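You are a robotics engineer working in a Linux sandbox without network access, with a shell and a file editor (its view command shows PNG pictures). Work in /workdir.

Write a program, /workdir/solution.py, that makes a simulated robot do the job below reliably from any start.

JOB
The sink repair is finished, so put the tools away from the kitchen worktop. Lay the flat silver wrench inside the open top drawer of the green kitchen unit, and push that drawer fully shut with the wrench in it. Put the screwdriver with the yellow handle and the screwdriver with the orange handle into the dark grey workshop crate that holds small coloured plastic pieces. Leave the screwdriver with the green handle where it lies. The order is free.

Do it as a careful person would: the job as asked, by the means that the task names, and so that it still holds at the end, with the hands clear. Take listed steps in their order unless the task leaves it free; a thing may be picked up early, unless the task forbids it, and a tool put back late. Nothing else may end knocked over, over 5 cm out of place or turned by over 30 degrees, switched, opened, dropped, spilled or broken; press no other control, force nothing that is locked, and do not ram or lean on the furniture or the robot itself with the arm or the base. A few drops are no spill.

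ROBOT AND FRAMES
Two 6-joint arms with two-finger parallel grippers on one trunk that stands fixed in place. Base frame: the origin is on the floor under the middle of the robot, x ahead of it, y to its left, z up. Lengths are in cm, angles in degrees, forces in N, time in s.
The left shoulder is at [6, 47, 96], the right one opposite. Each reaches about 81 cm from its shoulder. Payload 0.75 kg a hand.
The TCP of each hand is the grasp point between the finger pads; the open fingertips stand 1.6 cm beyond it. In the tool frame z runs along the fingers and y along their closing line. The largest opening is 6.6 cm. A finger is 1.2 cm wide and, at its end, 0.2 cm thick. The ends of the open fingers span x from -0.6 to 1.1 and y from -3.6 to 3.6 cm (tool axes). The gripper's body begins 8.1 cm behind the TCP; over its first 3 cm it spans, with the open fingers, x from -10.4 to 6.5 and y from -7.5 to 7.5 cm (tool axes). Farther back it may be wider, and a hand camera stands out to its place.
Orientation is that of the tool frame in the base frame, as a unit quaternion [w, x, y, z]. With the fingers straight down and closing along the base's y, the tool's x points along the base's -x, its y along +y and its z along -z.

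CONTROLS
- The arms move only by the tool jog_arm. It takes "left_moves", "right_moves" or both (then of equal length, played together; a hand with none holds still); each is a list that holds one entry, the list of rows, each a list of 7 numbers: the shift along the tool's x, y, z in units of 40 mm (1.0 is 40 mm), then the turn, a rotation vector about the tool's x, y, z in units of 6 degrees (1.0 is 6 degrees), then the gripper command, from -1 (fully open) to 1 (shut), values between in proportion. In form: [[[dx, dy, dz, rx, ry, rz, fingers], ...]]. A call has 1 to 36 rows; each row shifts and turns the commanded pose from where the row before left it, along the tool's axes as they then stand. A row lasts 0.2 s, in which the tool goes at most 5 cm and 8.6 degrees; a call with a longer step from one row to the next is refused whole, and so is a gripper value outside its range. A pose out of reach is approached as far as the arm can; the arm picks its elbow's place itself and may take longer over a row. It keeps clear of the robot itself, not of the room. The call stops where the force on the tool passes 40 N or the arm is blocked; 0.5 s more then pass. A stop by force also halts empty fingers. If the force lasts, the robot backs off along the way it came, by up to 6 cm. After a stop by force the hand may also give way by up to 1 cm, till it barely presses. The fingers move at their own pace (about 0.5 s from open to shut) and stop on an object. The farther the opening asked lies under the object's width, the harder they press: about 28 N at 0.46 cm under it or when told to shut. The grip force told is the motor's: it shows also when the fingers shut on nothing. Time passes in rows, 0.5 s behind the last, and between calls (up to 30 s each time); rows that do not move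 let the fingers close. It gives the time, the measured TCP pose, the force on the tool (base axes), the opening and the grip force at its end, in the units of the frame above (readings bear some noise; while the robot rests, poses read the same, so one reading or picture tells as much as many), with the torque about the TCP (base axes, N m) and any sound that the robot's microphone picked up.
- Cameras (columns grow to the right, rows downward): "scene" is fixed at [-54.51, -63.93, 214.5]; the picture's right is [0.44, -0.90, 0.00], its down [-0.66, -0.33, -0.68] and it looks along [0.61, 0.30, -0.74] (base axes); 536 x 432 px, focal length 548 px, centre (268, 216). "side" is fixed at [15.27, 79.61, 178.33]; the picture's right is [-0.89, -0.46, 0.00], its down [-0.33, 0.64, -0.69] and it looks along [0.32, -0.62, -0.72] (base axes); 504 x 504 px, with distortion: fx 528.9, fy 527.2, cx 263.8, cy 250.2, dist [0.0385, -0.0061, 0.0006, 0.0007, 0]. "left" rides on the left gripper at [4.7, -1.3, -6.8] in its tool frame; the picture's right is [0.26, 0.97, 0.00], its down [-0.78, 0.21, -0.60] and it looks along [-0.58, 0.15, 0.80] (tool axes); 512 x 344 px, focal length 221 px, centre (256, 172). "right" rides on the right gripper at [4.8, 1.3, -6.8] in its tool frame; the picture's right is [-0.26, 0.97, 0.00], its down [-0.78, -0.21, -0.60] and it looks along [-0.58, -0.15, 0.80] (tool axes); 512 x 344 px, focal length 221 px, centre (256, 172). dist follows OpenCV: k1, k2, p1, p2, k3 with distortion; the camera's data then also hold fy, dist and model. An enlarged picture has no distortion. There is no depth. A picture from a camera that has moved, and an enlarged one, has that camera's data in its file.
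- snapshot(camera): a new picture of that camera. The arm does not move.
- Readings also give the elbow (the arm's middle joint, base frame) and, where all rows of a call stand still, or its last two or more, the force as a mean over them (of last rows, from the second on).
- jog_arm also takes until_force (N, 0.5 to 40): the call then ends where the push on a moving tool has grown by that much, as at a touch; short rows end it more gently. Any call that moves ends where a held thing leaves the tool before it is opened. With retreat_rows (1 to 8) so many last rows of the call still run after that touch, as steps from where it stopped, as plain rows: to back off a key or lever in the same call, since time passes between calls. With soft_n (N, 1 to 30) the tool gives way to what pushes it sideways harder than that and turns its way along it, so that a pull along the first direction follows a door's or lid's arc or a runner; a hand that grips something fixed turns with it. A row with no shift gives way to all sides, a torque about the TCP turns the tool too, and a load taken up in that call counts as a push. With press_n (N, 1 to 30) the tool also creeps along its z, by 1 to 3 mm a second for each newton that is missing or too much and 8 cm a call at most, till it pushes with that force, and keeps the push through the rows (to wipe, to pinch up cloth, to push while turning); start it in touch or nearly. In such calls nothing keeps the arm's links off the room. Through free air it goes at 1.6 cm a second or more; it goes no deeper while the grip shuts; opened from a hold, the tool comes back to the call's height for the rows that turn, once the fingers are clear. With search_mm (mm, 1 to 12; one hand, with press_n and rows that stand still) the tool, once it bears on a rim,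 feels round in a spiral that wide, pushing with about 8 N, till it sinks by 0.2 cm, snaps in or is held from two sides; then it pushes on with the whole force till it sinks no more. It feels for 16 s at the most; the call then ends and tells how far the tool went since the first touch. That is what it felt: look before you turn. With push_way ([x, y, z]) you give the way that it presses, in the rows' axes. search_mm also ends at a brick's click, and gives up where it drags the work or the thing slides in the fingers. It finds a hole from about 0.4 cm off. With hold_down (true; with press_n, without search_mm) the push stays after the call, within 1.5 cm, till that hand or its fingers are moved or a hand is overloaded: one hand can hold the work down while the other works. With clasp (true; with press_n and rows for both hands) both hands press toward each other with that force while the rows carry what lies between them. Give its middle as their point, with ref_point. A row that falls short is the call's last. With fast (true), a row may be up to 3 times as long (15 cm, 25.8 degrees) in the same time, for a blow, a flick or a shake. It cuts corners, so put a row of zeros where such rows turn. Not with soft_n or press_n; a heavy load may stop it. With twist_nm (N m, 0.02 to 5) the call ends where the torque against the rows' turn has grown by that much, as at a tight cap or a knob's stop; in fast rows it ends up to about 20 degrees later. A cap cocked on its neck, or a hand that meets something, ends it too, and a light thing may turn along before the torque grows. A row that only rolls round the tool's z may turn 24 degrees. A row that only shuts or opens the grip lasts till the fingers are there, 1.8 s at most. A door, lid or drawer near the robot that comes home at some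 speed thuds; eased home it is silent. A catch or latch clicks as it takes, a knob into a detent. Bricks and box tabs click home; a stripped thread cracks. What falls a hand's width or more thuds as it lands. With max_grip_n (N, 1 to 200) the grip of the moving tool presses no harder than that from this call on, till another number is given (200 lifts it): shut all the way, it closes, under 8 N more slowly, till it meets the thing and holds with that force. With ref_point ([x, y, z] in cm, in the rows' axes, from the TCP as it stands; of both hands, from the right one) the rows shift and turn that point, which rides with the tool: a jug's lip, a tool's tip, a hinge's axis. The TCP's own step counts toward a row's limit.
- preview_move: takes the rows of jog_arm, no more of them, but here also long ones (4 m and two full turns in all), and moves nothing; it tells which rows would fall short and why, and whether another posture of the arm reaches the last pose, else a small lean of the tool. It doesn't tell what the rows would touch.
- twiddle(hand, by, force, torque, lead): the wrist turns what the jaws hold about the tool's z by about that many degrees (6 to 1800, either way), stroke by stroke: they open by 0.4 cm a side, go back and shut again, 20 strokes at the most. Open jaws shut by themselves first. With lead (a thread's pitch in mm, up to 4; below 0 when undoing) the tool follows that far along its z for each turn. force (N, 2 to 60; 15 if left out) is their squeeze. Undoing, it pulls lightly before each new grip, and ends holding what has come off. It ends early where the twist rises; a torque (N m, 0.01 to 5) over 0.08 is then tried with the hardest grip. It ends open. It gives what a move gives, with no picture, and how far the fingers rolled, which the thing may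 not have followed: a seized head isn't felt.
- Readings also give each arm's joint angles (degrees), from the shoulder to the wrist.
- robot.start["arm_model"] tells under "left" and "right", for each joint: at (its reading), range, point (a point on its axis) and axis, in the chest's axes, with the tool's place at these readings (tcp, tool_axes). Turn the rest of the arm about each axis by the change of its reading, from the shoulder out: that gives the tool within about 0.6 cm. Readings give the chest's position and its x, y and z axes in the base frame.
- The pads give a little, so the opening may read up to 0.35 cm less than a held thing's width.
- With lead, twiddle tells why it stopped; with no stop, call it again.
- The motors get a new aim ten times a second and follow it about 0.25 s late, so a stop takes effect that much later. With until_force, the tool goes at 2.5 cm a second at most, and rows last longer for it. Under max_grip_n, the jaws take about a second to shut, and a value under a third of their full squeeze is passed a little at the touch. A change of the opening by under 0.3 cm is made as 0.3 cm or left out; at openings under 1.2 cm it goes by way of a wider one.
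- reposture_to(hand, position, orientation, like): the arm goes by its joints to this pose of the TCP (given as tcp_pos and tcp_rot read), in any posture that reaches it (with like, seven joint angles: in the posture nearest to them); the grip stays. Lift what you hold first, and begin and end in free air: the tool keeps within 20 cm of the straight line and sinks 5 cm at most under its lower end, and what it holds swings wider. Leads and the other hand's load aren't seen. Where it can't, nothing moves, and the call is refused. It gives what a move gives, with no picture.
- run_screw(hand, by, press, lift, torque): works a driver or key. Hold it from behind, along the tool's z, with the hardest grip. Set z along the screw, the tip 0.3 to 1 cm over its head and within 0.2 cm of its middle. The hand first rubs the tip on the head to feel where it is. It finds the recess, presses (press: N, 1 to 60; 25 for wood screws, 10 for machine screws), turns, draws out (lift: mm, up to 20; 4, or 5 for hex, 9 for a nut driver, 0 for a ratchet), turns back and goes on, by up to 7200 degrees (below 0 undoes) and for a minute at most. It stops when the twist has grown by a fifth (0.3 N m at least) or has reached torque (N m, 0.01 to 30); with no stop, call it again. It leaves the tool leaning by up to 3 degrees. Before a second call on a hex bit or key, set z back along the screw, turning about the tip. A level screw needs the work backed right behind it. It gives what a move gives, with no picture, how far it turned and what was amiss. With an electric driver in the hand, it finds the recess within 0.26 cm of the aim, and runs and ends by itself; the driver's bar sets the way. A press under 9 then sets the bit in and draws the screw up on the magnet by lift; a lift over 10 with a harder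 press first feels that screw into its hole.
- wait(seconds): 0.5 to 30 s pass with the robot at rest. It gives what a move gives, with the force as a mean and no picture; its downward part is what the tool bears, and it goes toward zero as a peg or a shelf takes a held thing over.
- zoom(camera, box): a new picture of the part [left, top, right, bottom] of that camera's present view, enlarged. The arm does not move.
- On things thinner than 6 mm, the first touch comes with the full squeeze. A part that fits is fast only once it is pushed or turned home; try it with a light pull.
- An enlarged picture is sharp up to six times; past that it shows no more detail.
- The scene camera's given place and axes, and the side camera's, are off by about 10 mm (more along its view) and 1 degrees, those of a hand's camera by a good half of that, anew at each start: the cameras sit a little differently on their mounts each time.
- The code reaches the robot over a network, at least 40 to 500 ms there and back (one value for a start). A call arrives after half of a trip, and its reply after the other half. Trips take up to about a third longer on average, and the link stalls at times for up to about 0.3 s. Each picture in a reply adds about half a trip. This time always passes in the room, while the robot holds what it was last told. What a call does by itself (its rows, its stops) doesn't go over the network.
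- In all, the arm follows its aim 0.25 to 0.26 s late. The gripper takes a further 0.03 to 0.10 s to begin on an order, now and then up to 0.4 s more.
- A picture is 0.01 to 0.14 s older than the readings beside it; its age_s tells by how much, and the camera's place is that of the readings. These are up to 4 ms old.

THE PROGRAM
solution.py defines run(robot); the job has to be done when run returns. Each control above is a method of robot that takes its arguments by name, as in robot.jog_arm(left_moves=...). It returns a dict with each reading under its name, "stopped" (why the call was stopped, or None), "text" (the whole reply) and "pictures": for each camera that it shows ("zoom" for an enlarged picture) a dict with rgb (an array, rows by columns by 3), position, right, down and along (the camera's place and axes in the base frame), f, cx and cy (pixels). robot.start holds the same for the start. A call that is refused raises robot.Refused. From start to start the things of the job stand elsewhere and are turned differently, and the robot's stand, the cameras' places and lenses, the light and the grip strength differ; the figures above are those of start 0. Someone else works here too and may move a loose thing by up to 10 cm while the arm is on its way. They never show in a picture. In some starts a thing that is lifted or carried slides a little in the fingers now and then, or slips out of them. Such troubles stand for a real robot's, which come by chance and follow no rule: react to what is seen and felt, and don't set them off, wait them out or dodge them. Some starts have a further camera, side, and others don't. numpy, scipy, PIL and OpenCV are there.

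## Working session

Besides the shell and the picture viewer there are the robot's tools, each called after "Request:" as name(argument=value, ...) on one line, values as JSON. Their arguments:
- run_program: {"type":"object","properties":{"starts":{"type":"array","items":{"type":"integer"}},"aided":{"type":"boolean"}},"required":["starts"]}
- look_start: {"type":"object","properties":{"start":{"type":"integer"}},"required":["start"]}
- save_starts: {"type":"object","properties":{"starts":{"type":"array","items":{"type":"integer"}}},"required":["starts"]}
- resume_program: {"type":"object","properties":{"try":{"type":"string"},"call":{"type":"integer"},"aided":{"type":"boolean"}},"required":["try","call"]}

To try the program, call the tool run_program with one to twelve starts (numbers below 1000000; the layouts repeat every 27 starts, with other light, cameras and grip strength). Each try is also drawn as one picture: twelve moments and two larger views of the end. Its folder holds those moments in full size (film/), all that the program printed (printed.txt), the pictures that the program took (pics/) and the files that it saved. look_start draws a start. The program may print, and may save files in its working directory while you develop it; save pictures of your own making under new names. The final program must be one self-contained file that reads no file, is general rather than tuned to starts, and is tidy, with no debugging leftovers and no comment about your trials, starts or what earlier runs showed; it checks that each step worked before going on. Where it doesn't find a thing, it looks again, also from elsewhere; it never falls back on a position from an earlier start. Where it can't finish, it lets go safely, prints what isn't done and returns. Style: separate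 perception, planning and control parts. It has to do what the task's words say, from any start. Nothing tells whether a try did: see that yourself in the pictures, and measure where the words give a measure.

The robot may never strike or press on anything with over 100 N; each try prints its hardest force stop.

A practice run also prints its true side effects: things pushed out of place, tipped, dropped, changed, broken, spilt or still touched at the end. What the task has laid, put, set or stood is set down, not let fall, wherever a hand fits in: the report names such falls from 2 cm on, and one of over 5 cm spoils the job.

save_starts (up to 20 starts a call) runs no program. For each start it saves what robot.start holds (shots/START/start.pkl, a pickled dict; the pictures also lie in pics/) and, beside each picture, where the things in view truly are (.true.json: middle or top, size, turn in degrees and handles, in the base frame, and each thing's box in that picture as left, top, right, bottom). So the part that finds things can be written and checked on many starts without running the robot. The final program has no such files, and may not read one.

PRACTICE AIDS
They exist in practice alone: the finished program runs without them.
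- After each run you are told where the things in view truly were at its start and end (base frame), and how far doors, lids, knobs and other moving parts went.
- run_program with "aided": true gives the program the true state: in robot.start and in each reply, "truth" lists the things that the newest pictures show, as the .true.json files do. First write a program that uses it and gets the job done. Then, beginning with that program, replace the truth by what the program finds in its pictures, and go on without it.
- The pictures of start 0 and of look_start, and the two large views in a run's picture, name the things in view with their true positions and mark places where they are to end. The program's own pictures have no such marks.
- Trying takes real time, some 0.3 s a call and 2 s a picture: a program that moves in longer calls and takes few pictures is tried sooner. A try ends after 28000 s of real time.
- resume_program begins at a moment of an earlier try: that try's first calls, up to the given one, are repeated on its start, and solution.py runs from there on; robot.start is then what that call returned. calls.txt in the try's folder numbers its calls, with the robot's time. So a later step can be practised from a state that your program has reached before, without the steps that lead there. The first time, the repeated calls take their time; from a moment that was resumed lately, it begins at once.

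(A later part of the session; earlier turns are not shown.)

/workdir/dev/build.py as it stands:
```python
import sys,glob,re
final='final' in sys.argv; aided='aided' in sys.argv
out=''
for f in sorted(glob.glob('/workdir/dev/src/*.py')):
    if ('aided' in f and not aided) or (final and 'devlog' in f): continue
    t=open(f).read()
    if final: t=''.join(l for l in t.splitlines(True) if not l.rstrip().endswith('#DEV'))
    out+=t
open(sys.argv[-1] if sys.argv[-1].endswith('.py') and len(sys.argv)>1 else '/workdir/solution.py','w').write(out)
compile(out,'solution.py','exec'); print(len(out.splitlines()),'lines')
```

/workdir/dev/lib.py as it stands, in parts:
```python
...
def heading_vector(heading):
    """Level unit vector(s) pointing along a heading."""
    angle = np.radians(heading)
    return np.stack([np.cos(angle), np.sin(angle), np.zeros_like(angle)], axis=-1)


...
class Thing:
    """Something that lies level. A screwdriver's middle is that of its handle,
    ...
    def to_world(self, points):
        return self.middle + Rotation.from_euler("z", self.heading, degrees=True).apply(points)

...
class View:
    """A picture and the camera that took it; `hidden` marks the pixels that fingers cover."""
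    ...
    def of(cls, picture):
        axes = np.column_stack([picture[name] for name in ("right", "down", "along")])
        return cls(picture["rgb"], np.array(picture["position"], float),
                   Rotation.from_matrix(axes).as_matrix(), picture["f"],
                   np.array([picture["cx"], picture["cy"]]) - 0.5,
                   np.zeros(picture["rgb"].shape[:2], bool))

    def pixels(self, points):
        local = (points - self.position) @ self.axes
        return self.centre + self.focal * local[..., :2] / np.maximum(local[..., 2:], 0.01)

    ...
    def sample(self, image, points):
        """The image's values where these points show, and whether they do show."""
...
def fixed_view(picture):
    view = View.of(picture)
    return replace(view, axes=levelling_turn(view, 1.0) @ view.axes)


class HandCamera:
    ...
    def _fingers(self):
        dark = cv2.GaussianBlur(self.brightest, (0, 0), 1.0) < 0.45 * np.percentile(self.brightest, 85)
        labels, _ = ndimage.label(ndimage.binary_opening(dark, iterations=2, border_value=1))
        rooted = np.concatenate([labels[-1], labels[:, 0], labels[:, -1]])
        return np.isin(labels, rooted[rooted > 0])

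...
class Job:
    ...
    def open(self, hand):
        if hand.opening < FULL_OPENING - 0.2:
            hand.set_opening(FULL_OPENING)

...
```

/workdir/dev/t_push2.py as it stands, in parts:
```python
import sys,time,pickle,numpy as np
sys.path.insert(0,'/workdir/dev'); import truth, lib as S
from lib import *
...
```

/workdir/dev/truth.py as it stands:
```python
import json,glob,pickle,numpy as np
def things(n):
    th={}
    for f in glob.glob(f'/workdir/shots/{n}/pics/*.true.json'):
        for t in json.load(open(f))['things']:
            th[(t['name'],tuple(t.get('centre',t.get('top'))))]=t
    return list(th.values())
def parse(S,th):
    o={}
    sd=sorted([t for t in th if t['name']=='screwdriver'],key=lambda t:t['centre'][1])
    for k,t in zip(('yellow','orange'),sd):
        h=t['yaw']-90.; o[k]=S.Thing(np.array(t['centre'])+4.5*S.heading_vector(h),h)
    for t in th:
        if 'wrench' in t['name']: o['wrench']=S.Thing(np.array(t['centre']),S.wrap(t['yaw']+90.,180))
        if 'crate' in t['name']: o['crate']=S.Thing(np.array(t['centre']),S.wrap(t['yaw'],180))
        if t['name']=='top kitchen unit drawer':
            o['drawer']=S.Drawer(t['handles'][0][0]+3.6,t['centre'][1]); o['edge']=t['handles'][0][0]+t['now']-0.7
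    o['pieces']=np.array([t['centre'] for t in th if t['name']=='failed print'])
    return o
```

Request:
run_program(starts=[0], aided=true)

```text
start 0: the program ran to its end; ended at 246 s after 193 calls; force stops 3, the hardest at 46 N; side effects: driver on the floor; picture: runs/007_start0/film.png
truly, at the start (base frame, cm): ten millimeter wrench middle [65.9, -30.6, 91.3], turned 99.0 degrees; top kitchen unit drawer inside top [54.8, -72.9, 76.8], turned -90.0 degrees; top kitchen unit drawer middle [48.2, -72.9, 78.7], slid to 32.0 (shut 0.0, open 47.5); screwdriver middle [52.0, -5.3, 92.1], turned 82.0 degrees; scrap crate middle [71.9, 42.9, 97.2], turned 85.0 degrees; screwdriver middle [52.0, 15.7, 92.1], turned 82.0 degrees; failed print middle [63.3, 41.7, 92.8], turned -126.0 degrees; failed print middle [63.3, 56.7, 92.7], turned 27.0 degrees; failed print middle [64.7, 50.6, 92.8], turned -152.0 degrees; failed print middle [64.1, 29.3, 92.9], turned 168.0 degrees
truly, at the end (base frame, cm): ten millimeter wrench middle [74.6, -64.7, 77.0], turned 2.0 degrees; top kitchen unit drawer middle [80.2, -72.9, 78.7], slid to 0.0 (shut 0.0, open 47.5); screwdriver middle [23.9, -32.5, 1.1], turned -164.0 degrees; scrap crate middle [71.9, 43.0, 97.2], turned 85.0 degrees; screwdriver middle [67.8, 36.8, 92.8], turned -88.0 degrees; failed print middle [64.1, 29.3, 92.9], turned 168.0 degrees; failed print middle [70.8, 29.4, 92.9], turned -114.0 degrees; failed print middle [63.5, 41.9, 92.8], turned -122.0 degrees; failed print middle [63.3, 56.7, 92.7], turned 27.0 degrees; failed print middle [64.7, 50.6, 92.8], turned -152.0 degrees; failed print middle [66.2, 32.6, 92.9], turned 88.0 degrees; failed print middle [79.9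, 28.0, 92.9], turned 164.0 degrees; failed print middle [69.2, 39.6, 92.8], turned 72.0 degrees; failed print middle [70.3, 44.3, 92.8], turned 100.0 degrees
truly, parts that move: top kitchen unit drawer slides from 0 (shut) to 475 (open) mm: 320 at the start, 0 to 320 on the way, 0 at the end; toaster browning dial turns from 0 (shut) to 250 (open) degrees: 100 at the start, 100 to 100 on the way, 100 at the end; toaster lever slides from 0 (shut) to 76 (open) mm: -0 at the start, -0 to -0 on the way, -0 at the end; second kitchen unit drawer slides from 0 (shut) to 475 (open) mm: 0 at the start, 0 to 0 on the way, 0 at the end; third kitchen unit drawer slides from 0 (shut) to 475 (open) mm: 0 at the start, 0 to 0 on the way, 0 at the end
While trying to put the yellow screwdriver into the crate: the fingers missed the yellow screwdriver.
While trying to put the yellow screwdriver into the crate: the yellow screwdriver is not to be seen.
While trying to put the yellow screwdriver into the crate: the yellow screwdriver is not to be seen.
While trying to put the yellow screwdriver into the crate: the yellow screwdriver is not to be seen.
Not done: put the yellow screwdriver into the crate.
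```

```bash
cd /workdir && cut -c1-190 runs/007_start0/log.txt | head -215
```

```text
    jog 2.60 l 9  [45.04, 47.09, 125.77] F [8.4, 1.0, 10.8] w 6.59 
  view 2 survey left play [ 0.43  1.8  -0.64] mount [ 5.64 -1.16 -7.14]
    jog 5.20 r 9  [45.22, -47.09, 125.43] F [8.7, 1.1, 10.3] w 6.59 
  view 3 survey right play [-0.8   1.39  2.96] mount [ 4.09  1.59 -6.35]
    jog 7.20 l 6  [33.43, 47.05, 117.13] F [10.9, -1.5, 9.9] w 6.59 
===== lay the wrench in the drawer
    jog 9.80 r 10  [24.06, -64.21, 123.4] F [-7.1, 7.8, -16.4] w 6.59 
  view 4 drawer right play [-1.18  1.84  1.65] mount [ 4.02  1.63 -6.37]
    jog 14.00 r 16  [57.16, -33.35, 109.6] F [-22.6, -6.6, -12.2] w 6.59 
  view 6 locate wrench right play [-1.34  2.1   2.25] mount [ 4.02  1.61 -6.37]
grasp wrench Thing(middle=array([ 65.9, -30.6,  91.3]), heading=9.0, score=1.0) pitch 18 skew 0 cost 0.60 [ 65.45 -30.67  92.71]
    jog 15.80 r 5  [64.05, -30.91, 96.96] F [-24.2, -8.3, -5.6] w 6.59 
  view 7 hover wrench right play [-1.16  2.19  2.6 ] mount [ 4.04  1.59 -6.36]
hover saw Thing(middle=array([ 65.9, -30.6,  91.3]), heading=9.0, score=1.0)
    jog 17.00 r 1  [64.14, -30.82, 96.94] F [-24.6, -7.9, -5.0] w 4.00 
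    jog 17.90 r 2  [65.39, -30.55, 95.84] F [-29.6, -8.4, -6.7] w 4.00 
    jog 19.30 r 4  [65.75, -30.73, 94.24] F [7.8, 2.0, 6.2] w 4.00 
    jog 20.50 r 3 {'press_n': 3} [65.77, -30.72, 93.61] F [7.0, 2.0, 6.5] w 4.00 
    jog 21.70 r 3 {'press_n': 3} [65.86, -30.74, 92.95] F [7.6, 2.4, 9.1] w 4.00 
    jog 22.90 r 3 {'press_n': 3} [65.88, -30.74, 92.94] F [19.9, 6.7, 14.1] w 4.00 
    jog 24.00 r 3 {'press_n': 3} [65.85, -30.74, 92.95] F [-6.0, -1.6, 2.3] w 4.00 
touch [ 0.4  -0.07 -0.16]
    jog 25.00 r 1  [65.86, -30.84, 92.96] F [-1.9, 0.3, 4.1] w 2.21 
    jog 26.00 r 1  [65.83, -30.86, 92.96] F [-12.2, -3.5, -0.4] w 1.32 
    jog 27.00 r 2  [65.84, -30.86, 92.96] F [-11.6, -2.7, 1.2] w 1.32 
    jog 28.00 r 2  [65.63, -30.91, 94.39] F [-27.5, -8.4, -5.5] w 1.32 
    jog 29.20 r 3  [65.63, -30.9, 97.04] F [-29.9, -9.0, -7.8] w 1.32 
    jog 33.40 r 18  [58.09, -63.94, 98.01] F [-27.8, 5.6, -7.9] w 1.32 
    jog 35.50 r 8  [42.87, -64.71, 97.23] F [17.1, -4.4, 1.2] w 1.32 
    jog 38.30 r 11  [42.88, -64.9, 83.35] F [3.9, -1.9, 6.2] w 1.32 
    jog 39.30 r 2  [42.48, -64.39, 81.7] F [-3.6, 0.4, 2.6] w 1.32 
    jog 40.30 r 2  [42.61, -64.38, 80.2] F [0.2, 0.4, 4.2] w 1.32 
    jog 41.50 r 3 {'press_n': 3} [42.69, -64.45, 79.83] F [4.5, 0.1, 4.8] w 1.32 
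    jog 42.60 r 3 {'press_n': 3} [42.69, -64.44, 79.33] F [3.4, 0.0, 5.4] w 1.32 
    jog 43.80 r 3 {'press_n': 3} [42.69, -64.48, 78.89] F [3.9, -0.4, 4.1] w 1.32 
    jog 45.00 r 3 {'press_n': 3} [42.74, -64.5, 78.68] F [2.0, -0.3, 9.3] w 1.30 
    jog 46.20 r 3 {'press_n': 3} [42.74, -64.51, 78.67] F [3.1, 2.1, 9.1] w 1.30 
    jog 47.40 r 3 {'press_n': 3} [42.74, -64.51, 78.67] F [2.0, 1.3, 9.6] w 1.30 
laid [ 0.14 -0.07 -0.24]
    jog 48.30 r 1  [42.66, -64.55, 78.67] F [-2.9, 3.1, 10.0] w 2.46 
    jog 49.30 r 2  [42.66, -64.55, 78.68] F [-1.3, 1.6, 9.7] w 2.46 
    jog 50.50 r 3  [41.9, -64.27, 79.93] F [0.1, 0.7, -9.5] w 2.51 
    jog 51.50 r 2  [42.46, -64.52, 81.59] F [-2.2, 0.5, -7.9] w 2.51 
    jog 53.90 r 9  [42.51, -64.55, 98.03] F [-0.9, 0.7, -9.6] w 2.51 
    jog 55.30 r 1  [42.58, -64.52, 98.17] F [0.9, -1.0, -7.8] w 6.59 
    jog 58.20 r 11  [44.1, -65.56, 103.05] F [-18.4, 9.2, -8.7] w 6.59 
    jog 59.20 r 2  [44.33, -65.8, 101.68] F [-19.3, 9.0, -7.8] w 6.59 
  view 8 check wrench right play [-1.75  1.96  1.94] mount [ 4.04  1.61 -6.35]
===== shut the drawer
    jog 62.00 r 10  [24.47, -65.06, 122.7] F [0.5, 0.4, -9.3] w 6.59 
  view 9 drawer right play [-1.18  1.89  1.74] mount [ 4.03  1.6  -6.36]
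    jog 63.30 r 1  [24.3, -65.07, 122.95] F [3.1, -3.0, 1.4] w 0.00 
    jog 66.30 r 12  [22.37, -87.83, 96.38] F [1.7, 15.2, 1.2] w 0.00 
    jog 68.50 r 8  [22.14, -88.06, 80.76] F [0.7, 12.4, 6.6] w 0.00 
    jog 73.80 r 24  [38.15, -88.31, 80.49] F [-10.3, 12.3, 8.8] w 0.00 
    jog 79.40 r 25  [55.38, -88.41, 80.54] F [-16.2, 13.6, 8.6] w 0.00 
    jog 80.60 r 3 {'press_n': 15} [57.02, -87.65, 80.32] F [-14.5, 15.3, 7.4] w 0.00 ['heard: click']
    jog 81.80 r 3 {'press_n': 15} [57.52, -88.01, 80.05] F [8.1, -12.1, -5.0] w 0.00 ['stopped in row 3 (right hand): the force on the tool passed its limit at 41 N (the readings are from af
    jog 83.00 r 3 {'press_n': 15} [57.51, -88.2, 79.95] F [9.0, -10.6, -4.0] w 0.11 ['stopped in row 3 (right hand): the force on the tool passed its limit at 43 N (the readings are from aft
    jog 84.20 r 3 {'press_n': 15} [57.55, -88.44, 79.89] F [5.7, -10.7, -1.3] w 0.00 ['stopped in row 3 (right hand): the force on the tool passed its limit at 46 N (the readings are from af
pushed 15 0.50 1
    jog 86.20 r 7  [43.83, -88.05, 78.85] F [7.9, -14.0, -11.0] w 0.00 
    jog 88.00 r 6  [43.44, -87.75, 94.59] F [-0.8, 2.4, -8.2] w 0.00 
    jog 91.80 r 16  [32.58, -46.25, 117.07] F [-7.5, -1.2, -11.6] w 0.00 
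    jog 92.80 r 2  [33.13, -46.82, 117.19] F [-9.1, 0.9, -12.8] w 0.00 
===== put the orange screwdriver into the crate
    jog 94.60 l 6  [48.48, 44.4, 122.65] F [-15.2, 2.8, -16.7] w 6.59 
  view 10 crate left play [-1.41  3.15 -3.97] mount [ 5.62 -1.14 -7.15]
    jog 97.50 l 10  [49.82, 19.72, 110.98] F [-20.7, 12.8, -14.9] w 6.59 
  view 12 locate orange screwdriver left play [ 0.78  1.27 -0.08] mount [ 5.62 -1.14 -7.09]
grasp orange screwdriver Thing(middle=array([56.46, 15.07, 92.1 ]), heading=-8.0, score=1.0) pitch 30 skew 0 cost 0.20 [56.57 15.02 92.75]
    jog 99.80 l 6  [55.3, 15.02, 97.73] F [4.8, -3.6, 6.3] w 6.59 
  view 13 hover orange screwdriver left play [-0.29  1.9  -0.48] mount [ 5.61 -1.13 -7.04]
hover saw Thing(middle=array([56.46, 15.07, 92.1 ]), heading=-8.0, score=1.0)
    jog 101.00 l 1  [55.27, 15.0, 97.63] F [2.9, -1.7, 5.7] w 5.21 
    jog 102.20 l 3  [56.21, 14.9, 95.04] F [-18.6, 14.2, -2.2] w 5.21 
    jog 103.00 l 1  [56.52, 15.04, 95.11] F [-10.5, 6.9, -4.1] w 5.21 
    jog 103.80 l 1  [56.65, 14.95, 95.25] F [-4.8, 2.0, -4.3] w 5.21 
    jog 104.50 l 1  [56.72, 14.94, 95.3] F [7.8, -7.9, -2.2] w 5.21 
    jog 105.70 l 3  [56.82, 14.96, 94.68] F [15.7, -13.0, 2.0] w 5.21 
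    jog 106.70 l 2  [56.62, 15.16, 93.84] F [17.0, -14.4, 2.5] w 5.21 
    jog 107.90 l 3 {'press_n': 3} [56.61, 15.16, 93.47] F [4.9, -3.8, -1.1] w 5.21 
    jog 109.10 l 3 {'press_n': 3} [56.72, 15.13, 93.45] F [8.8, -7.4, 5.4] w 5.21 
    jog 110.20 l 3 {'press_n': 3} [56.77, 15.1, 93.24] F [6.3, -6.0, 8.0] w 5.16 
    jog 111.40 l 3 {'press_n': 3} [56.78, 15.09, 93.23] F [5.2, -5.1, 9.2] w 5.16 
    jog 112.60 l 3 {'press_n': 3} [56.78, 15.09, 93.23] F [4.5, -3.5, 8.3] w 5.16 
touch [0.21 0.07 0.08]
    jog 113.60 l 1  [56.78, 15.07, 93.21] F [4.9, -4.6, 6.7] w 2.97 
    jog 114.60 l 1  [56.8, 15.05, 93.21] F [4.6, -3.9, 6.9] w 2.13 
    jog 115.50 l 2  [56.81, 15.05, 93.21] F [4.0, -4.6, 6.9] w 2.13 
    jog 116.70 l 2  [56.46, 15.32, 93.48] F [-6.5, 4.7, -5.5] w 2.13 
    jog 117.70 l 2  [56.73, 15.07, 94.14] F [-3.4, 3.0, -8.9] w 2.13 
    jog 118.70 l 2  [56.93, 15.02, 95.18] F [12.1, -8.6, -4.0] w 2.13 
crate placement 2.74 [71.13 33.72 93.61]
    jog 122.50 l 9  [60.29, 19.74, 110.96] F [-2.5, 1.5, -10.4] w 2.13 
    jog 125.00 l 9  [70.67, 34.1, 113.64] F [-12.7, 1.8, -3.5] w 2.13 
    jog 126.20 l 3  [71.28, 33.89, 111.36] F [-29.9, 6.6, -14.0] w 2.13 
    jog 130.10 l 15  [71.2, 33.59, 97.12] F [-28.9, 6.8, -6.2] w 2.13 
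    jog 131.30 l 3 {'press_n': 3} [71.43, 33.55, 96.77] F [9.7, -2.3, 8.1] w 2.13 
    jog 132.40 l 3 {'press_n': 3} [71.43, 33.51, 95.96] F [8.9, -2.5, 6.0] w 2.13 
    jog 133.60 l 3 {'press_n': 3} [71.44, 33.48, 95.2] F [9.0, -0.8, 6.3] w 2.13 
    jog 134.80 l 3 {'press_n': 3} [71.47, 33.47, 94.56] F [4.6, -1.1, 6.0] w 2.13 
    jog 136.00 l 3 {'press_n': 3} [71.66, 33.43, 94.32] F [13.6, -3.2, 10.1] w 2.13 
    jog 137.20 l 3 {'press_n': 3} [71.67, 33.43, 94.31] F [7.6, -0.6, 7.9] w 2.13 
    jog 138.30 l 3 {'press_n': 3} [71.67, 33.44, 94.31] F [13.4, -2.7, 9.5] w 2.13 
laid [ 0.54 -0.28  0.3 ]
    jog 140.20 l 1  [71.71, 33.53, 94.38] F [12.9, -1.7, 3.8] w 3.32 
    jog 141.10 l 2  [71.71, 33.53, 94.38] F [13.6, -1.7, 3.1] w 3.32 
    jog 142.30 l 3  [71.38, 33.53, 96.19] F [-29.7, 6.8, -5.3] w 3.32 
    jog 143.30 l 2  [71.61, 33.53, 97.1] F [-24.6, 4.8, -5.2] w 3.32 
    jog 145.50 l 8  [71.58, 33.42, 108.84] F [-2.4, -0.3, -9.8] w 3.32 
    jog 146.70 l 3  [71.14, 33.65, 111.98] F [26.4, -6.6, 8.0] w 3.32 
===== put the yellow screwdriver into the crate
    jog 147.60 l 1  [71.15, 33.7, 112.11] F [32.0, -7.8, 10.3] w 6.59 
    jog 150.00 l 9  [49.66, 44.56, 124.02] F [-2.2, -0.8, -11.3] w 6.59 
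  view 16 crate left play [ 0.64  2.1  -0.07] mount [ 5.63 -1.09 -7.12]
    jog 154.00 l 15  [47.06, 4.18, 108.59] F [-15.1, 17.7, -9.5] w 6.59 
    jog 154.90 l 2  [46.99, 3.54, 108.01] F [-8.5, 7.1, -2.1] w 6.59 
  view 18 locate yellow screwdriver left play [ 1.16  1.77 -0.65] mount [ 5.64 -1.12 -7.1 ]
    jog 159.00 l 16  [33.54, 46.92, 116.12] F [0.3, -1.0, -9.4] w 6.59 
    jog 160.20 r 1  [33.29, -46.84, 117.36] F [-3.2, 1.5, -4.2] w 6.59 
    jog 163.50 r 13  [47.96, -12.81, 109.1] F [-17.8, -13.9, -10.7] w 6.59 
  view 19 locate yellow screwdriver right play [-1.54  1.68  2.43] mount [ 4.02  1.58 -6.33]
grasp yellow screwdriver Thing(middle=array([56.46, -5.93, 92.1 ]), heading=-8.0, score=1.0) pitch 36 skew 4 cost 1.00 [56.01 -5.93 92.71]
    jog 165.70 r 7  [54.76, -5.79, 97.08] F [-18.9, -22.2, -6.3] w 6.59 
  view 20 hover yellow screwdriver right play [ 0.18 -2.6   2.94] mount [ 4.03  1.6  -6.31]
hover saw Thing(middle=array([56.46, -5.93, 92.1 ]), heading=-8.0, score=1.0)
    jog 166.90 r 1  [54.87, -5.7, 97.15] F [1.3, 1.5, 3.7] w 5.40 
    jog 167.90 r 2  [55.79, -5.98, 95.73] F [-19.9, -21.0, -3.4] w 5.40 
    jog 169.10 r 3  [56.09, -5.58, 94.5] F [4.2, 4.7, 5.9] w 5.40 
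    jog 170.10 r 2  [56.05, -5.88, 93.81] F [-0.1, 1.6, 2.1] w 5.40 
    jog 171.30 r 3 {'press_n': 3} [55.95, -5.94, 93.2] F [6.4, 9.2, 8.6] w 5.43 
    jog 172.40 r 3 {'press_n': 3} [55.95, -5.94, 93.2] F [4.6, 7.2, 9.6] w 5.43 
    jog 173.60 r 3 {'press_n': 3} [55.95, -5.94, 93.2] F [-2.0, 0.2, 7.1] w 5.43 
touch [-0.03 -0.02  0.11]
    jog 174.60 r 1  [56.02, -5.97, 93.17] F [13.1, 16.9, 10.6] w 3.08 
    jog 175.60 r 1  [56.09, -6.11, 93.11] F [6.6, 8.4, 9.8] w 0.00 ['heard: thud, thud']
    jog 176.60 r 2  [56.09, -6.11, 93.11] F [5.8, 8.2, 7.9] w 0.00 
SETBACK the fingers missed the yellow screwdriver
    jog 177.60 r 1  [55.95, -6.07, 93.14] F [-18.0, -19.2, -2.4] w 1.49 
    jog 178.90 r 4  [55.86, -6.1, 95.98] F [-16.5, -17.5, -6.7] w 1.51 
    jog 179.90 r 2  [55.92, -6.05, 96.89] F [-15.0, -14.6, -6.6] w 1.51 
===== put the yellow screwdriver into the crate
    jog 181.70 l 6  [48.29, 44.57, 123.0] F [-14.6, 2.2, -15.4] w 6.59 
  view 21 crate left play [-1.93  2.89 -3.91] mount [ 5.64 -1.14 -7.  ]
    jog 184.00 l 7  [56.26, 35.42, 109.66] F [-20.8, 5.0, -12.2] w 6.59 
  view 23 locate yellow screwdriver left play [-1.4   1.96 -4.96] mount [ 5.6  -1.11 -7.04]
    jog 185.70 l 4  [55.24, 26.25, 109.69] F [-22.3, 9.5, -14.8] w 6.59 
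    jog 186.90 l 3  [54.2, 17.36, 108.71] F [4.4, -2.8, 8.4] w 6.59 
  view 24 locate yellow screwdriver left play [ 0.34  1.86 -0.46] mount [ 5.62 -1.1  -7.04]
    jog 188.70 l 5  [53.66, 5.4, 104.37] F [-17.2, 14.3, -7.3] w 6.59 
  view 25 locate yellow screwdriver left play [ 0.72  2.05 -0.84] mount [ 5.62 -1.12 -7.03]
    jog 190.60 l 5  [54.86, 15.93, 108.6] F [20.8, -12.0, 6.4] w 6.59 
    jog 191.60 l 2  [54.35, 16.88, 109.86] F [19.6, -12.2, 7.5] w 6.59 
    jog 194.50 l 12  [55.88, 51.26, 110.74] F [-22.2, -2.0, -12.9] w 6.59 
    jog 195.50 l 2  [56.65, 51.35, 109.86] F [-22.6, -1.2, -13.3] w 6.59 
  view 26 locate yellow screwdriver left play [-1.4   1.84 -4.84] mount [ 5.6  -1.11 -7.05]
SETBACK the yellow screwdriver is not to be seen
===== put the yellow screwdriver into the crate
    jog 197.60 l 6  [49.61, 44.14, 121.85] F [15.2, -1.3, 11.0] w 6.59 
    jog 198.50 l 2  [48.82, 44.33, 122.46] F [-1.0, -0.9, -11.5] w 6.59 
  view 27 crate left play [-1.27 -0.18 -3.34] mount [ 5.6  -1.09 -7.05]
    jog 200.70 l 6  [55.8, 35.49, 111.07] F [-22.0, 5.6, -14.0] w 6.59 
    jog 201.70 l 2  [56.19, 34.99, 110.17] F [5.2, -0.2, 9.1] w 6.59 
  view 29 locate yellow screwdriver left play [-0.92  2.45 -4.78] mount [ 5.62 -1.1  -7.04]
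    jog 203.00 l 2  [56.08, 30.54, 108.1] F [22.9, -6.3, 9.4] w 6.59 
    jog 204.20 l 3  [55.59, 30.47, 109.99] F [15.1, -5.2, 3.8] w 6.59 
    jog 205.70 l 5  [53.33, 17.57, 109.77] F [-19.9, 13.7, -12.6] w 6.59 
    jog 206.70 l 2  [54.02, 17.31, 108.13] F [-21.0, 13.3, -11.4] w 6.59 
  view 30 locate yellow screwdriver left play [ 0.45  2.47 -0.52] mount [ 5.6  -1.11 -7.05]
    jog 208.50 l 5  [53.88, 5.43, 104.97] F [-19.7, 16.8, -7.5] w 6.59 
  view 31 locate yellow screwdriver left play [ 0.76  2.06 -0.84] mount [ 5.63 -1.1  -7.03]
    jog 210.40 l 5  [55.19, 16.26, 108.45] F [20.5, -12.3, 6.1] w 6.59 
    jog 211.40 l 2  [54.56, 16.88, 109.65] F [12.2, -8.2, 2.0] w 6.59 
    jog 214.40 l 12  [55.82, 51.01, 111.07] F [-21.1, -2.3, -13.7] w 6.59 
    jog 215.30 l 2  [56.64, 51.42, 109.87] F [-22.2, -0.9, -13.2] w 6.59 
  view 32 locate yellow screwdriver left play [-1.11  1.94 -4.69] mount [ 5.6  -1.1  -7.05]
SETBACK the yellow screwdriver is not to be seen
===== put the yellow screwdriver into the crate
    jog 217.30 l 6  [51.06, 44.17, 122.28] F [-0.5, 0.5, -9.6] w 6.59 
    jog 218.30 l 2  [49.85, 44.24, 124.33] F [13.1, -1.9, 9.2] w 6.59 
  view 33 crate left play [-1.56  1.71 -3.66] mount [ 5.61 -1.12 -7.04]
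    jog 220.20 l 5  [54.3, 38.49, 112.85] F [-20.4, 3.4, -14.5] w 6.59 
    jog 221.20 l 2  [54.93, 38.12, 111.5] F [-21.2, 4.7, -12.3] w 6.59 
  view 35 locate yellow screwdriver left play [ 0.68  1.74 -0.14] mount [ 5.6  -1.11 -7.05]
    jog 222.30 l 2  [56.31, 34.97, 110.17] F [5.0, -0.6, 8.0] w 6.59 
  view 36 locate yellow screwdriver left play [-1.06  2.53 -4.85] mount [ 5.61 -1.12 -7.04]
    jog 223.80 l 2  [56.06, 30.44, 108.69] F [19.7, -5.8, 9.6] w 6.59 
    jog 224.80 l 2  [55.8, 30.43, 109.66] F [21.6, -7.2, 8.6] w 6.59 
    jog 226.40 l 5  [53.43, 18.11, 109.43] F [-19.2, 12.1, -11.0] w 6.59 
    jog 227.30 l 2  [54.14, 17.32, 108.26] F [-20.4, 14.6, -11.5] w 6.59 
  view 37 locate yellow screwdriver left play [ 0.17  1.92 -0.45] mount [ 5.61 -1.1  -7.04]
    jog 229.10 l 5  [53.92, 5.07, 105.17] F [-20.8, 17.6, -8.3] w 6.59 
  view 38 locate yellow screwdriver left play [ 0.91  2.23 -0.96] mount [ 5.61 -1.12 -7.04]
    jog 231.00 l 5  [55.29, 15.99, 108.45] F [20.3, -12.4, 6.0] w 6.59 
    jog 232.00 l 2  [54.57, 16.56, 109.83] F [19.8, -11.5, 7.6] w 6.59 
    jog 235.00 l 12  [55.72, 51.07, 110.89] F [-22.2, -1.6, -12.1] w 6.59 
    jog 235.90 l 2  [56.67, 51.36, 109.96] F [-23.0, -0.4, -13.4] w 6.59 
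  view 39 locate yellow screwdriver left play [-1.27  1.92 -4.92] mount [ 5.58 -1.11 -7.06]
    jog 237.90 l 6  [54.74, 33.75, 110.97] F [-22.2, 8.1, -14.5] w 6.59 
  view 40 locate yellow screwdriver left play [-2.    2.5  -4.58] mount [ 5.62 -1.13 -7.04]
    jog 240.50 l 9  [55.52, 42.89, 111.09] F [-18.6, -0.1, -11.4] w 6.59 
  view 41 locate yellow screwdriver left play [ 1.61  0.5  -0.38] mount [ 5.63 -1.11 -7.01]
SETBACK the yellow screwdriver is not to be seen
    jog 242.70 l 7  [49.6, 44.53, 121.43] F [-2.2, 0.6, -11.0] w 6.59 
    jog 243.70 l 2  [48.8, 44.37, 122.95] F [-0.8, 1.7, -11.1] w 6.59 
  view 42 crate left play [-1.71  2.71 -3.96] mount [ 5.63 -1.11 -7.02]
    jog 245.60 l 6  [33.17, 47.11, 117.87] F [9.2, -1.4, 9.8] w 6.59 
```

View /workdir/runs/007_start0/film.png

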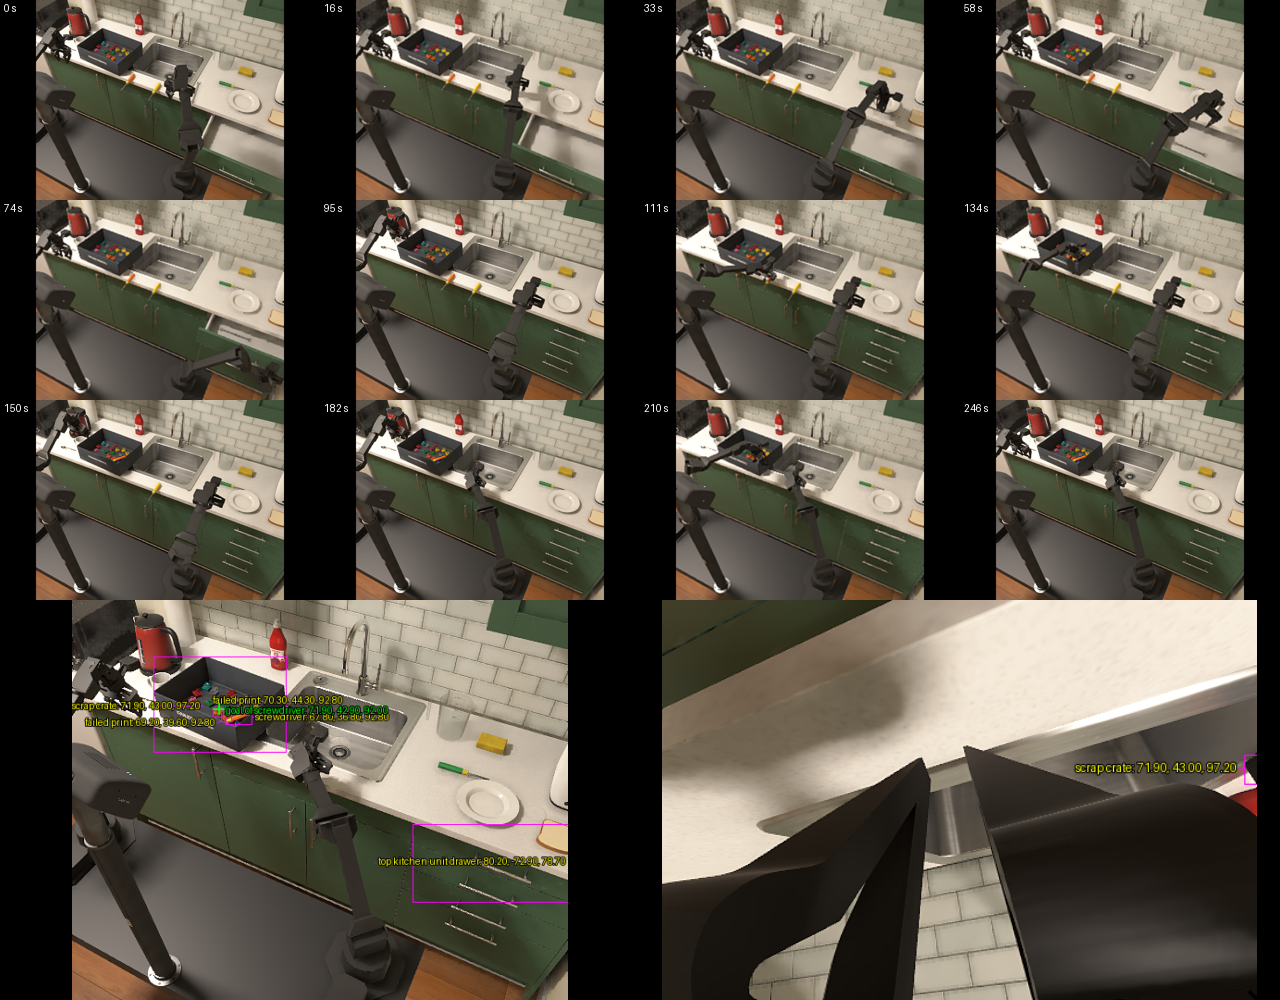

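```bash
cd /workdir && cat > dev/pv.py <<'E'
# python3 dev/pv.py RUN idx... : montage of logged pictures with truth drawn through the estimated view
import sys,glob,pickle,numpy as np,cv2
sys.path.insert(0,'/workdir/dev'); import lib as S
def load(run):
    d=glob.glob(f'/workdir/runs/{int(run):03d}_*')[0]
    return pickle.load(open(d+'/pics.pkl','rb'))
def things(t): return t['things'] if isinstance(t,dict) else (t or [])
def view(P,V,i):
    tag,pics,truth,rd=P[i]; cam=list(pics)[0]; v=S.View.of(pics[cam])
    if i in V:
        pos,ax,h=V[i]; v=S.replace(v,position=pos,axes=ax,hidden=np.unpackbits(h)[:v.hidden.size].reshape(v.hidden.shape).astype(bool))
    return v
def draw(v,truth,im=None):
    im=v.rgb.copy() if im is None else im
    def line(a,b,c):
        p=np.linspace(a,b,20); p=p[(p-v.position)@v.axes[:,2]>1]
        if len(p)>1: cv2.polylines(im,[np.int32(np.clip(v.pixels(p),-9999,9999))],False,c,1)
    for t in things(truth):
        if 'centre' not in t: continue
        c=np.array(t['centre'])
        if t['name']=='screwdriver': a=S.heading_vector(t['yaw']-90.); line(c,c+9*a,(0,0,255)); line(c-9*a,c,(0,255,255))
        if 'wrench' in t['name']: a=S.heading_vector(t['yaw']-90.); line(c-10.5*a,c+10.5*a,(255,0,255))
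        if 'crate' in t['name']:
            T=S.Thing(c,t['yaw']); q=T.to_world(np.array([[20,15,6],[-20,15,6],[-20,-15,6],[20,-15,6.]]))
            for k in range(4): line(q[k],q[k-1],(0,255,0))
    return im
def montage(ims,C,out='/workdir/dev/g.png'):
    h=max(i.shape[0] for i in ims); w=max(i.shape[1] for i in ims); R=(len(ims)+C-1)//C
    M=np.zeros((R*h,C*w,3),np.uint8)
    for i,im in enumerate(ims): M[i//C*h:i//C*h+im.shape[0],i%C*w:i%C*w+im.shape[1]]=im
    cv2.imwrite(out,M[...,::-1])
if __name__=='__main__':
    ims=[]
    for a in sys.argv[1:]:
        run,idx=a.split(':'); P,V=load(run)
        for i in map(int,idx.split(',')):
            v=view(P,V,i); im=draw(v,P[i][2]); e=v.hidden^cv2.erode(np.uint8(v.hidden),np.ones((3,3))).astype(bool); im[e]=(255,0,0)
            cv2.putText(im,f'{run}:{i} {P[i][0]}',(3,14),0,0.45,(0,255,255),1); ims.append(im)
    montage(ims,min(3,len(ims)))
E
rm -f dev/g.png; python3 dev/pv.py 7:2,3,6,7,12,13,19,20,10
```

```text
(no output)
```

View /workdir/dev/g.png

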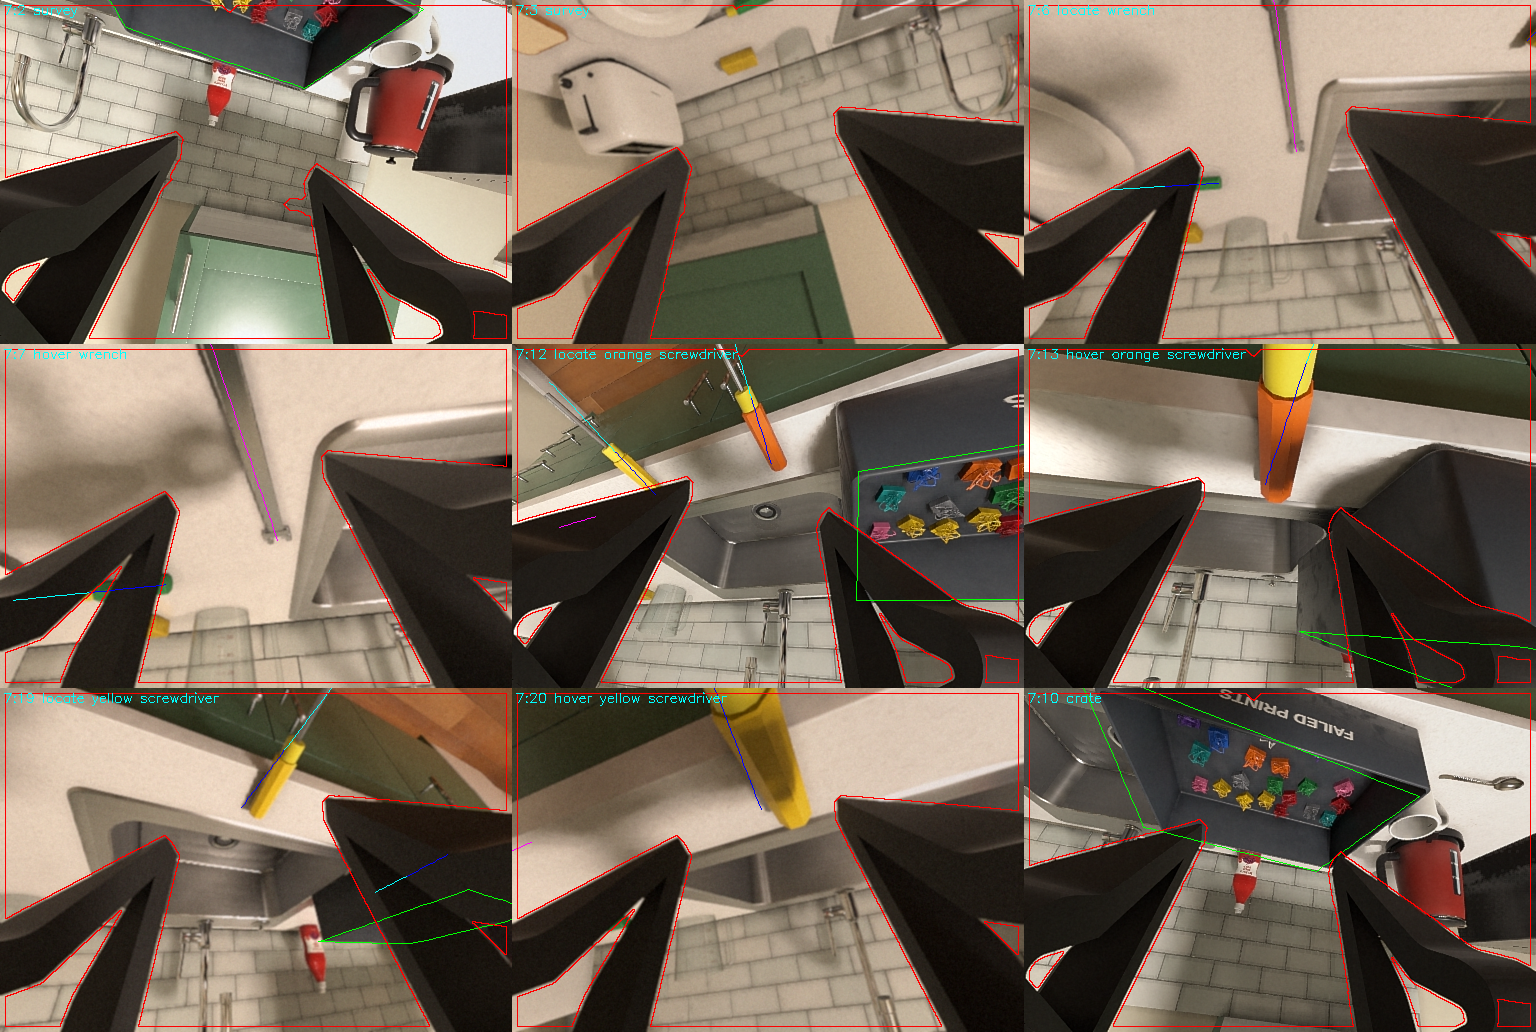

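```bash
cd /workdir && python3 - <<'E'
p='/workdir/dev/src/10_views.py'; t=open(p).read()
t=t.replace("labels, _ = ndimage.label(ndimage.binary_opening(dark, iterations=2, border_value=1))","labels, _ = ndimage.label(cv2.morphologyEx(np.uint8(dark), cv2.MORPH_OPEN, np.ones((3, 3))))")
open(p,'w').write(t)
p='/workdir/dev/truth.py'; t=open(p).read()
t=t.replace("h=t['yaw']-90.;","h=0.;")
open(p,'w').write(t)
p='/workdir/dev/pv.py'; t=open(p).read()
t=t.replace("if t['name']=='screwdriver': a=S.heading_vector(t['yaw']-90.);","if t['name']=='screwdriver': a=S.heading_vector(0. if abs(t['yaw']-82)<1 else t['yaw']-90.);")
open(p,'w').write(t)
E
python3 dev/build.py aided dev/lib.py; cat > dev/t_col.py <<'E'
import sys,pickle,numpy as np,cv2
sys.path.insert(0,'/workdir/dev'); import truth, lib as S
import matplotlib; matplotlib.use('Agg')
E
python3 -c "import matplotlib; print(matplotlib.__version__)"; cat > dev/mkscene.py <<'E'
# cache levelled start views of the fixed cameras
import sys,pickle,os,numpy as np
sys.path.insert(0,'/workdir/dev'); import truth, lib as S
D={}
for n in sorted(map(int,os.listdir('shots'))):
    st=pickle.load(open(f'shots/{n}/start.pkl','rb'))
    D[n]=(S.fixed_view(st['pictures']['scene']).axes,truth.things(n))
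pickle.dump(D,open('dev/scene.pkl','wb'))
E
time python3 dev/mkscene.py
```

```text
1186 linesTraceback (most recent call last):
  File "<string>", line 1, in <module>
    import matplotlib; print(matplotlib.__version__)
    ^^^^^^^^^^^^^^^^^
ModuleNotFoundError: No module named 'matplotlib'

real	0m2.942s
user	0m5.046s
sys	0m0.345s
```

```bash
cd /workdir && cat > dev/t_col.py <<'E'
import sys,pickle,numpy as np,cv2
sys.path.insert(0,'/workdir/dev'); import truth, lib as S, pv
D=pickle.load(open('dev/scene.pkl','rb')); ims=[]
for n in range(0,40):
    st=pickle.load(open(f'shots/{n}/start.pkl','rb')); v=S.replace(S.View.of(st['pictures']['scene']),axes=D[n][0]); o=truth.parse(S,D[n][1])
    X,Y=np.meshgrid(np.arange(16,-14,-.2),np.arange(30,-30,-.2),indexing='ij')
    P=np.stack([X+o['edge'],Y+o['yellow'].middle[1]+5,0*X+92],-1)
    im,_=v.sample(v.rgb.astype(np.float32),P); im=np.uint8(im); cv2.putText(im,str(n),(3,14),0,0.45,(0,255,255),1); ims.append(im)
pv.montage(ims,5)
E
rm -f dev/g.png; python3 dev/t_col.py
```

```text
(no output)
```

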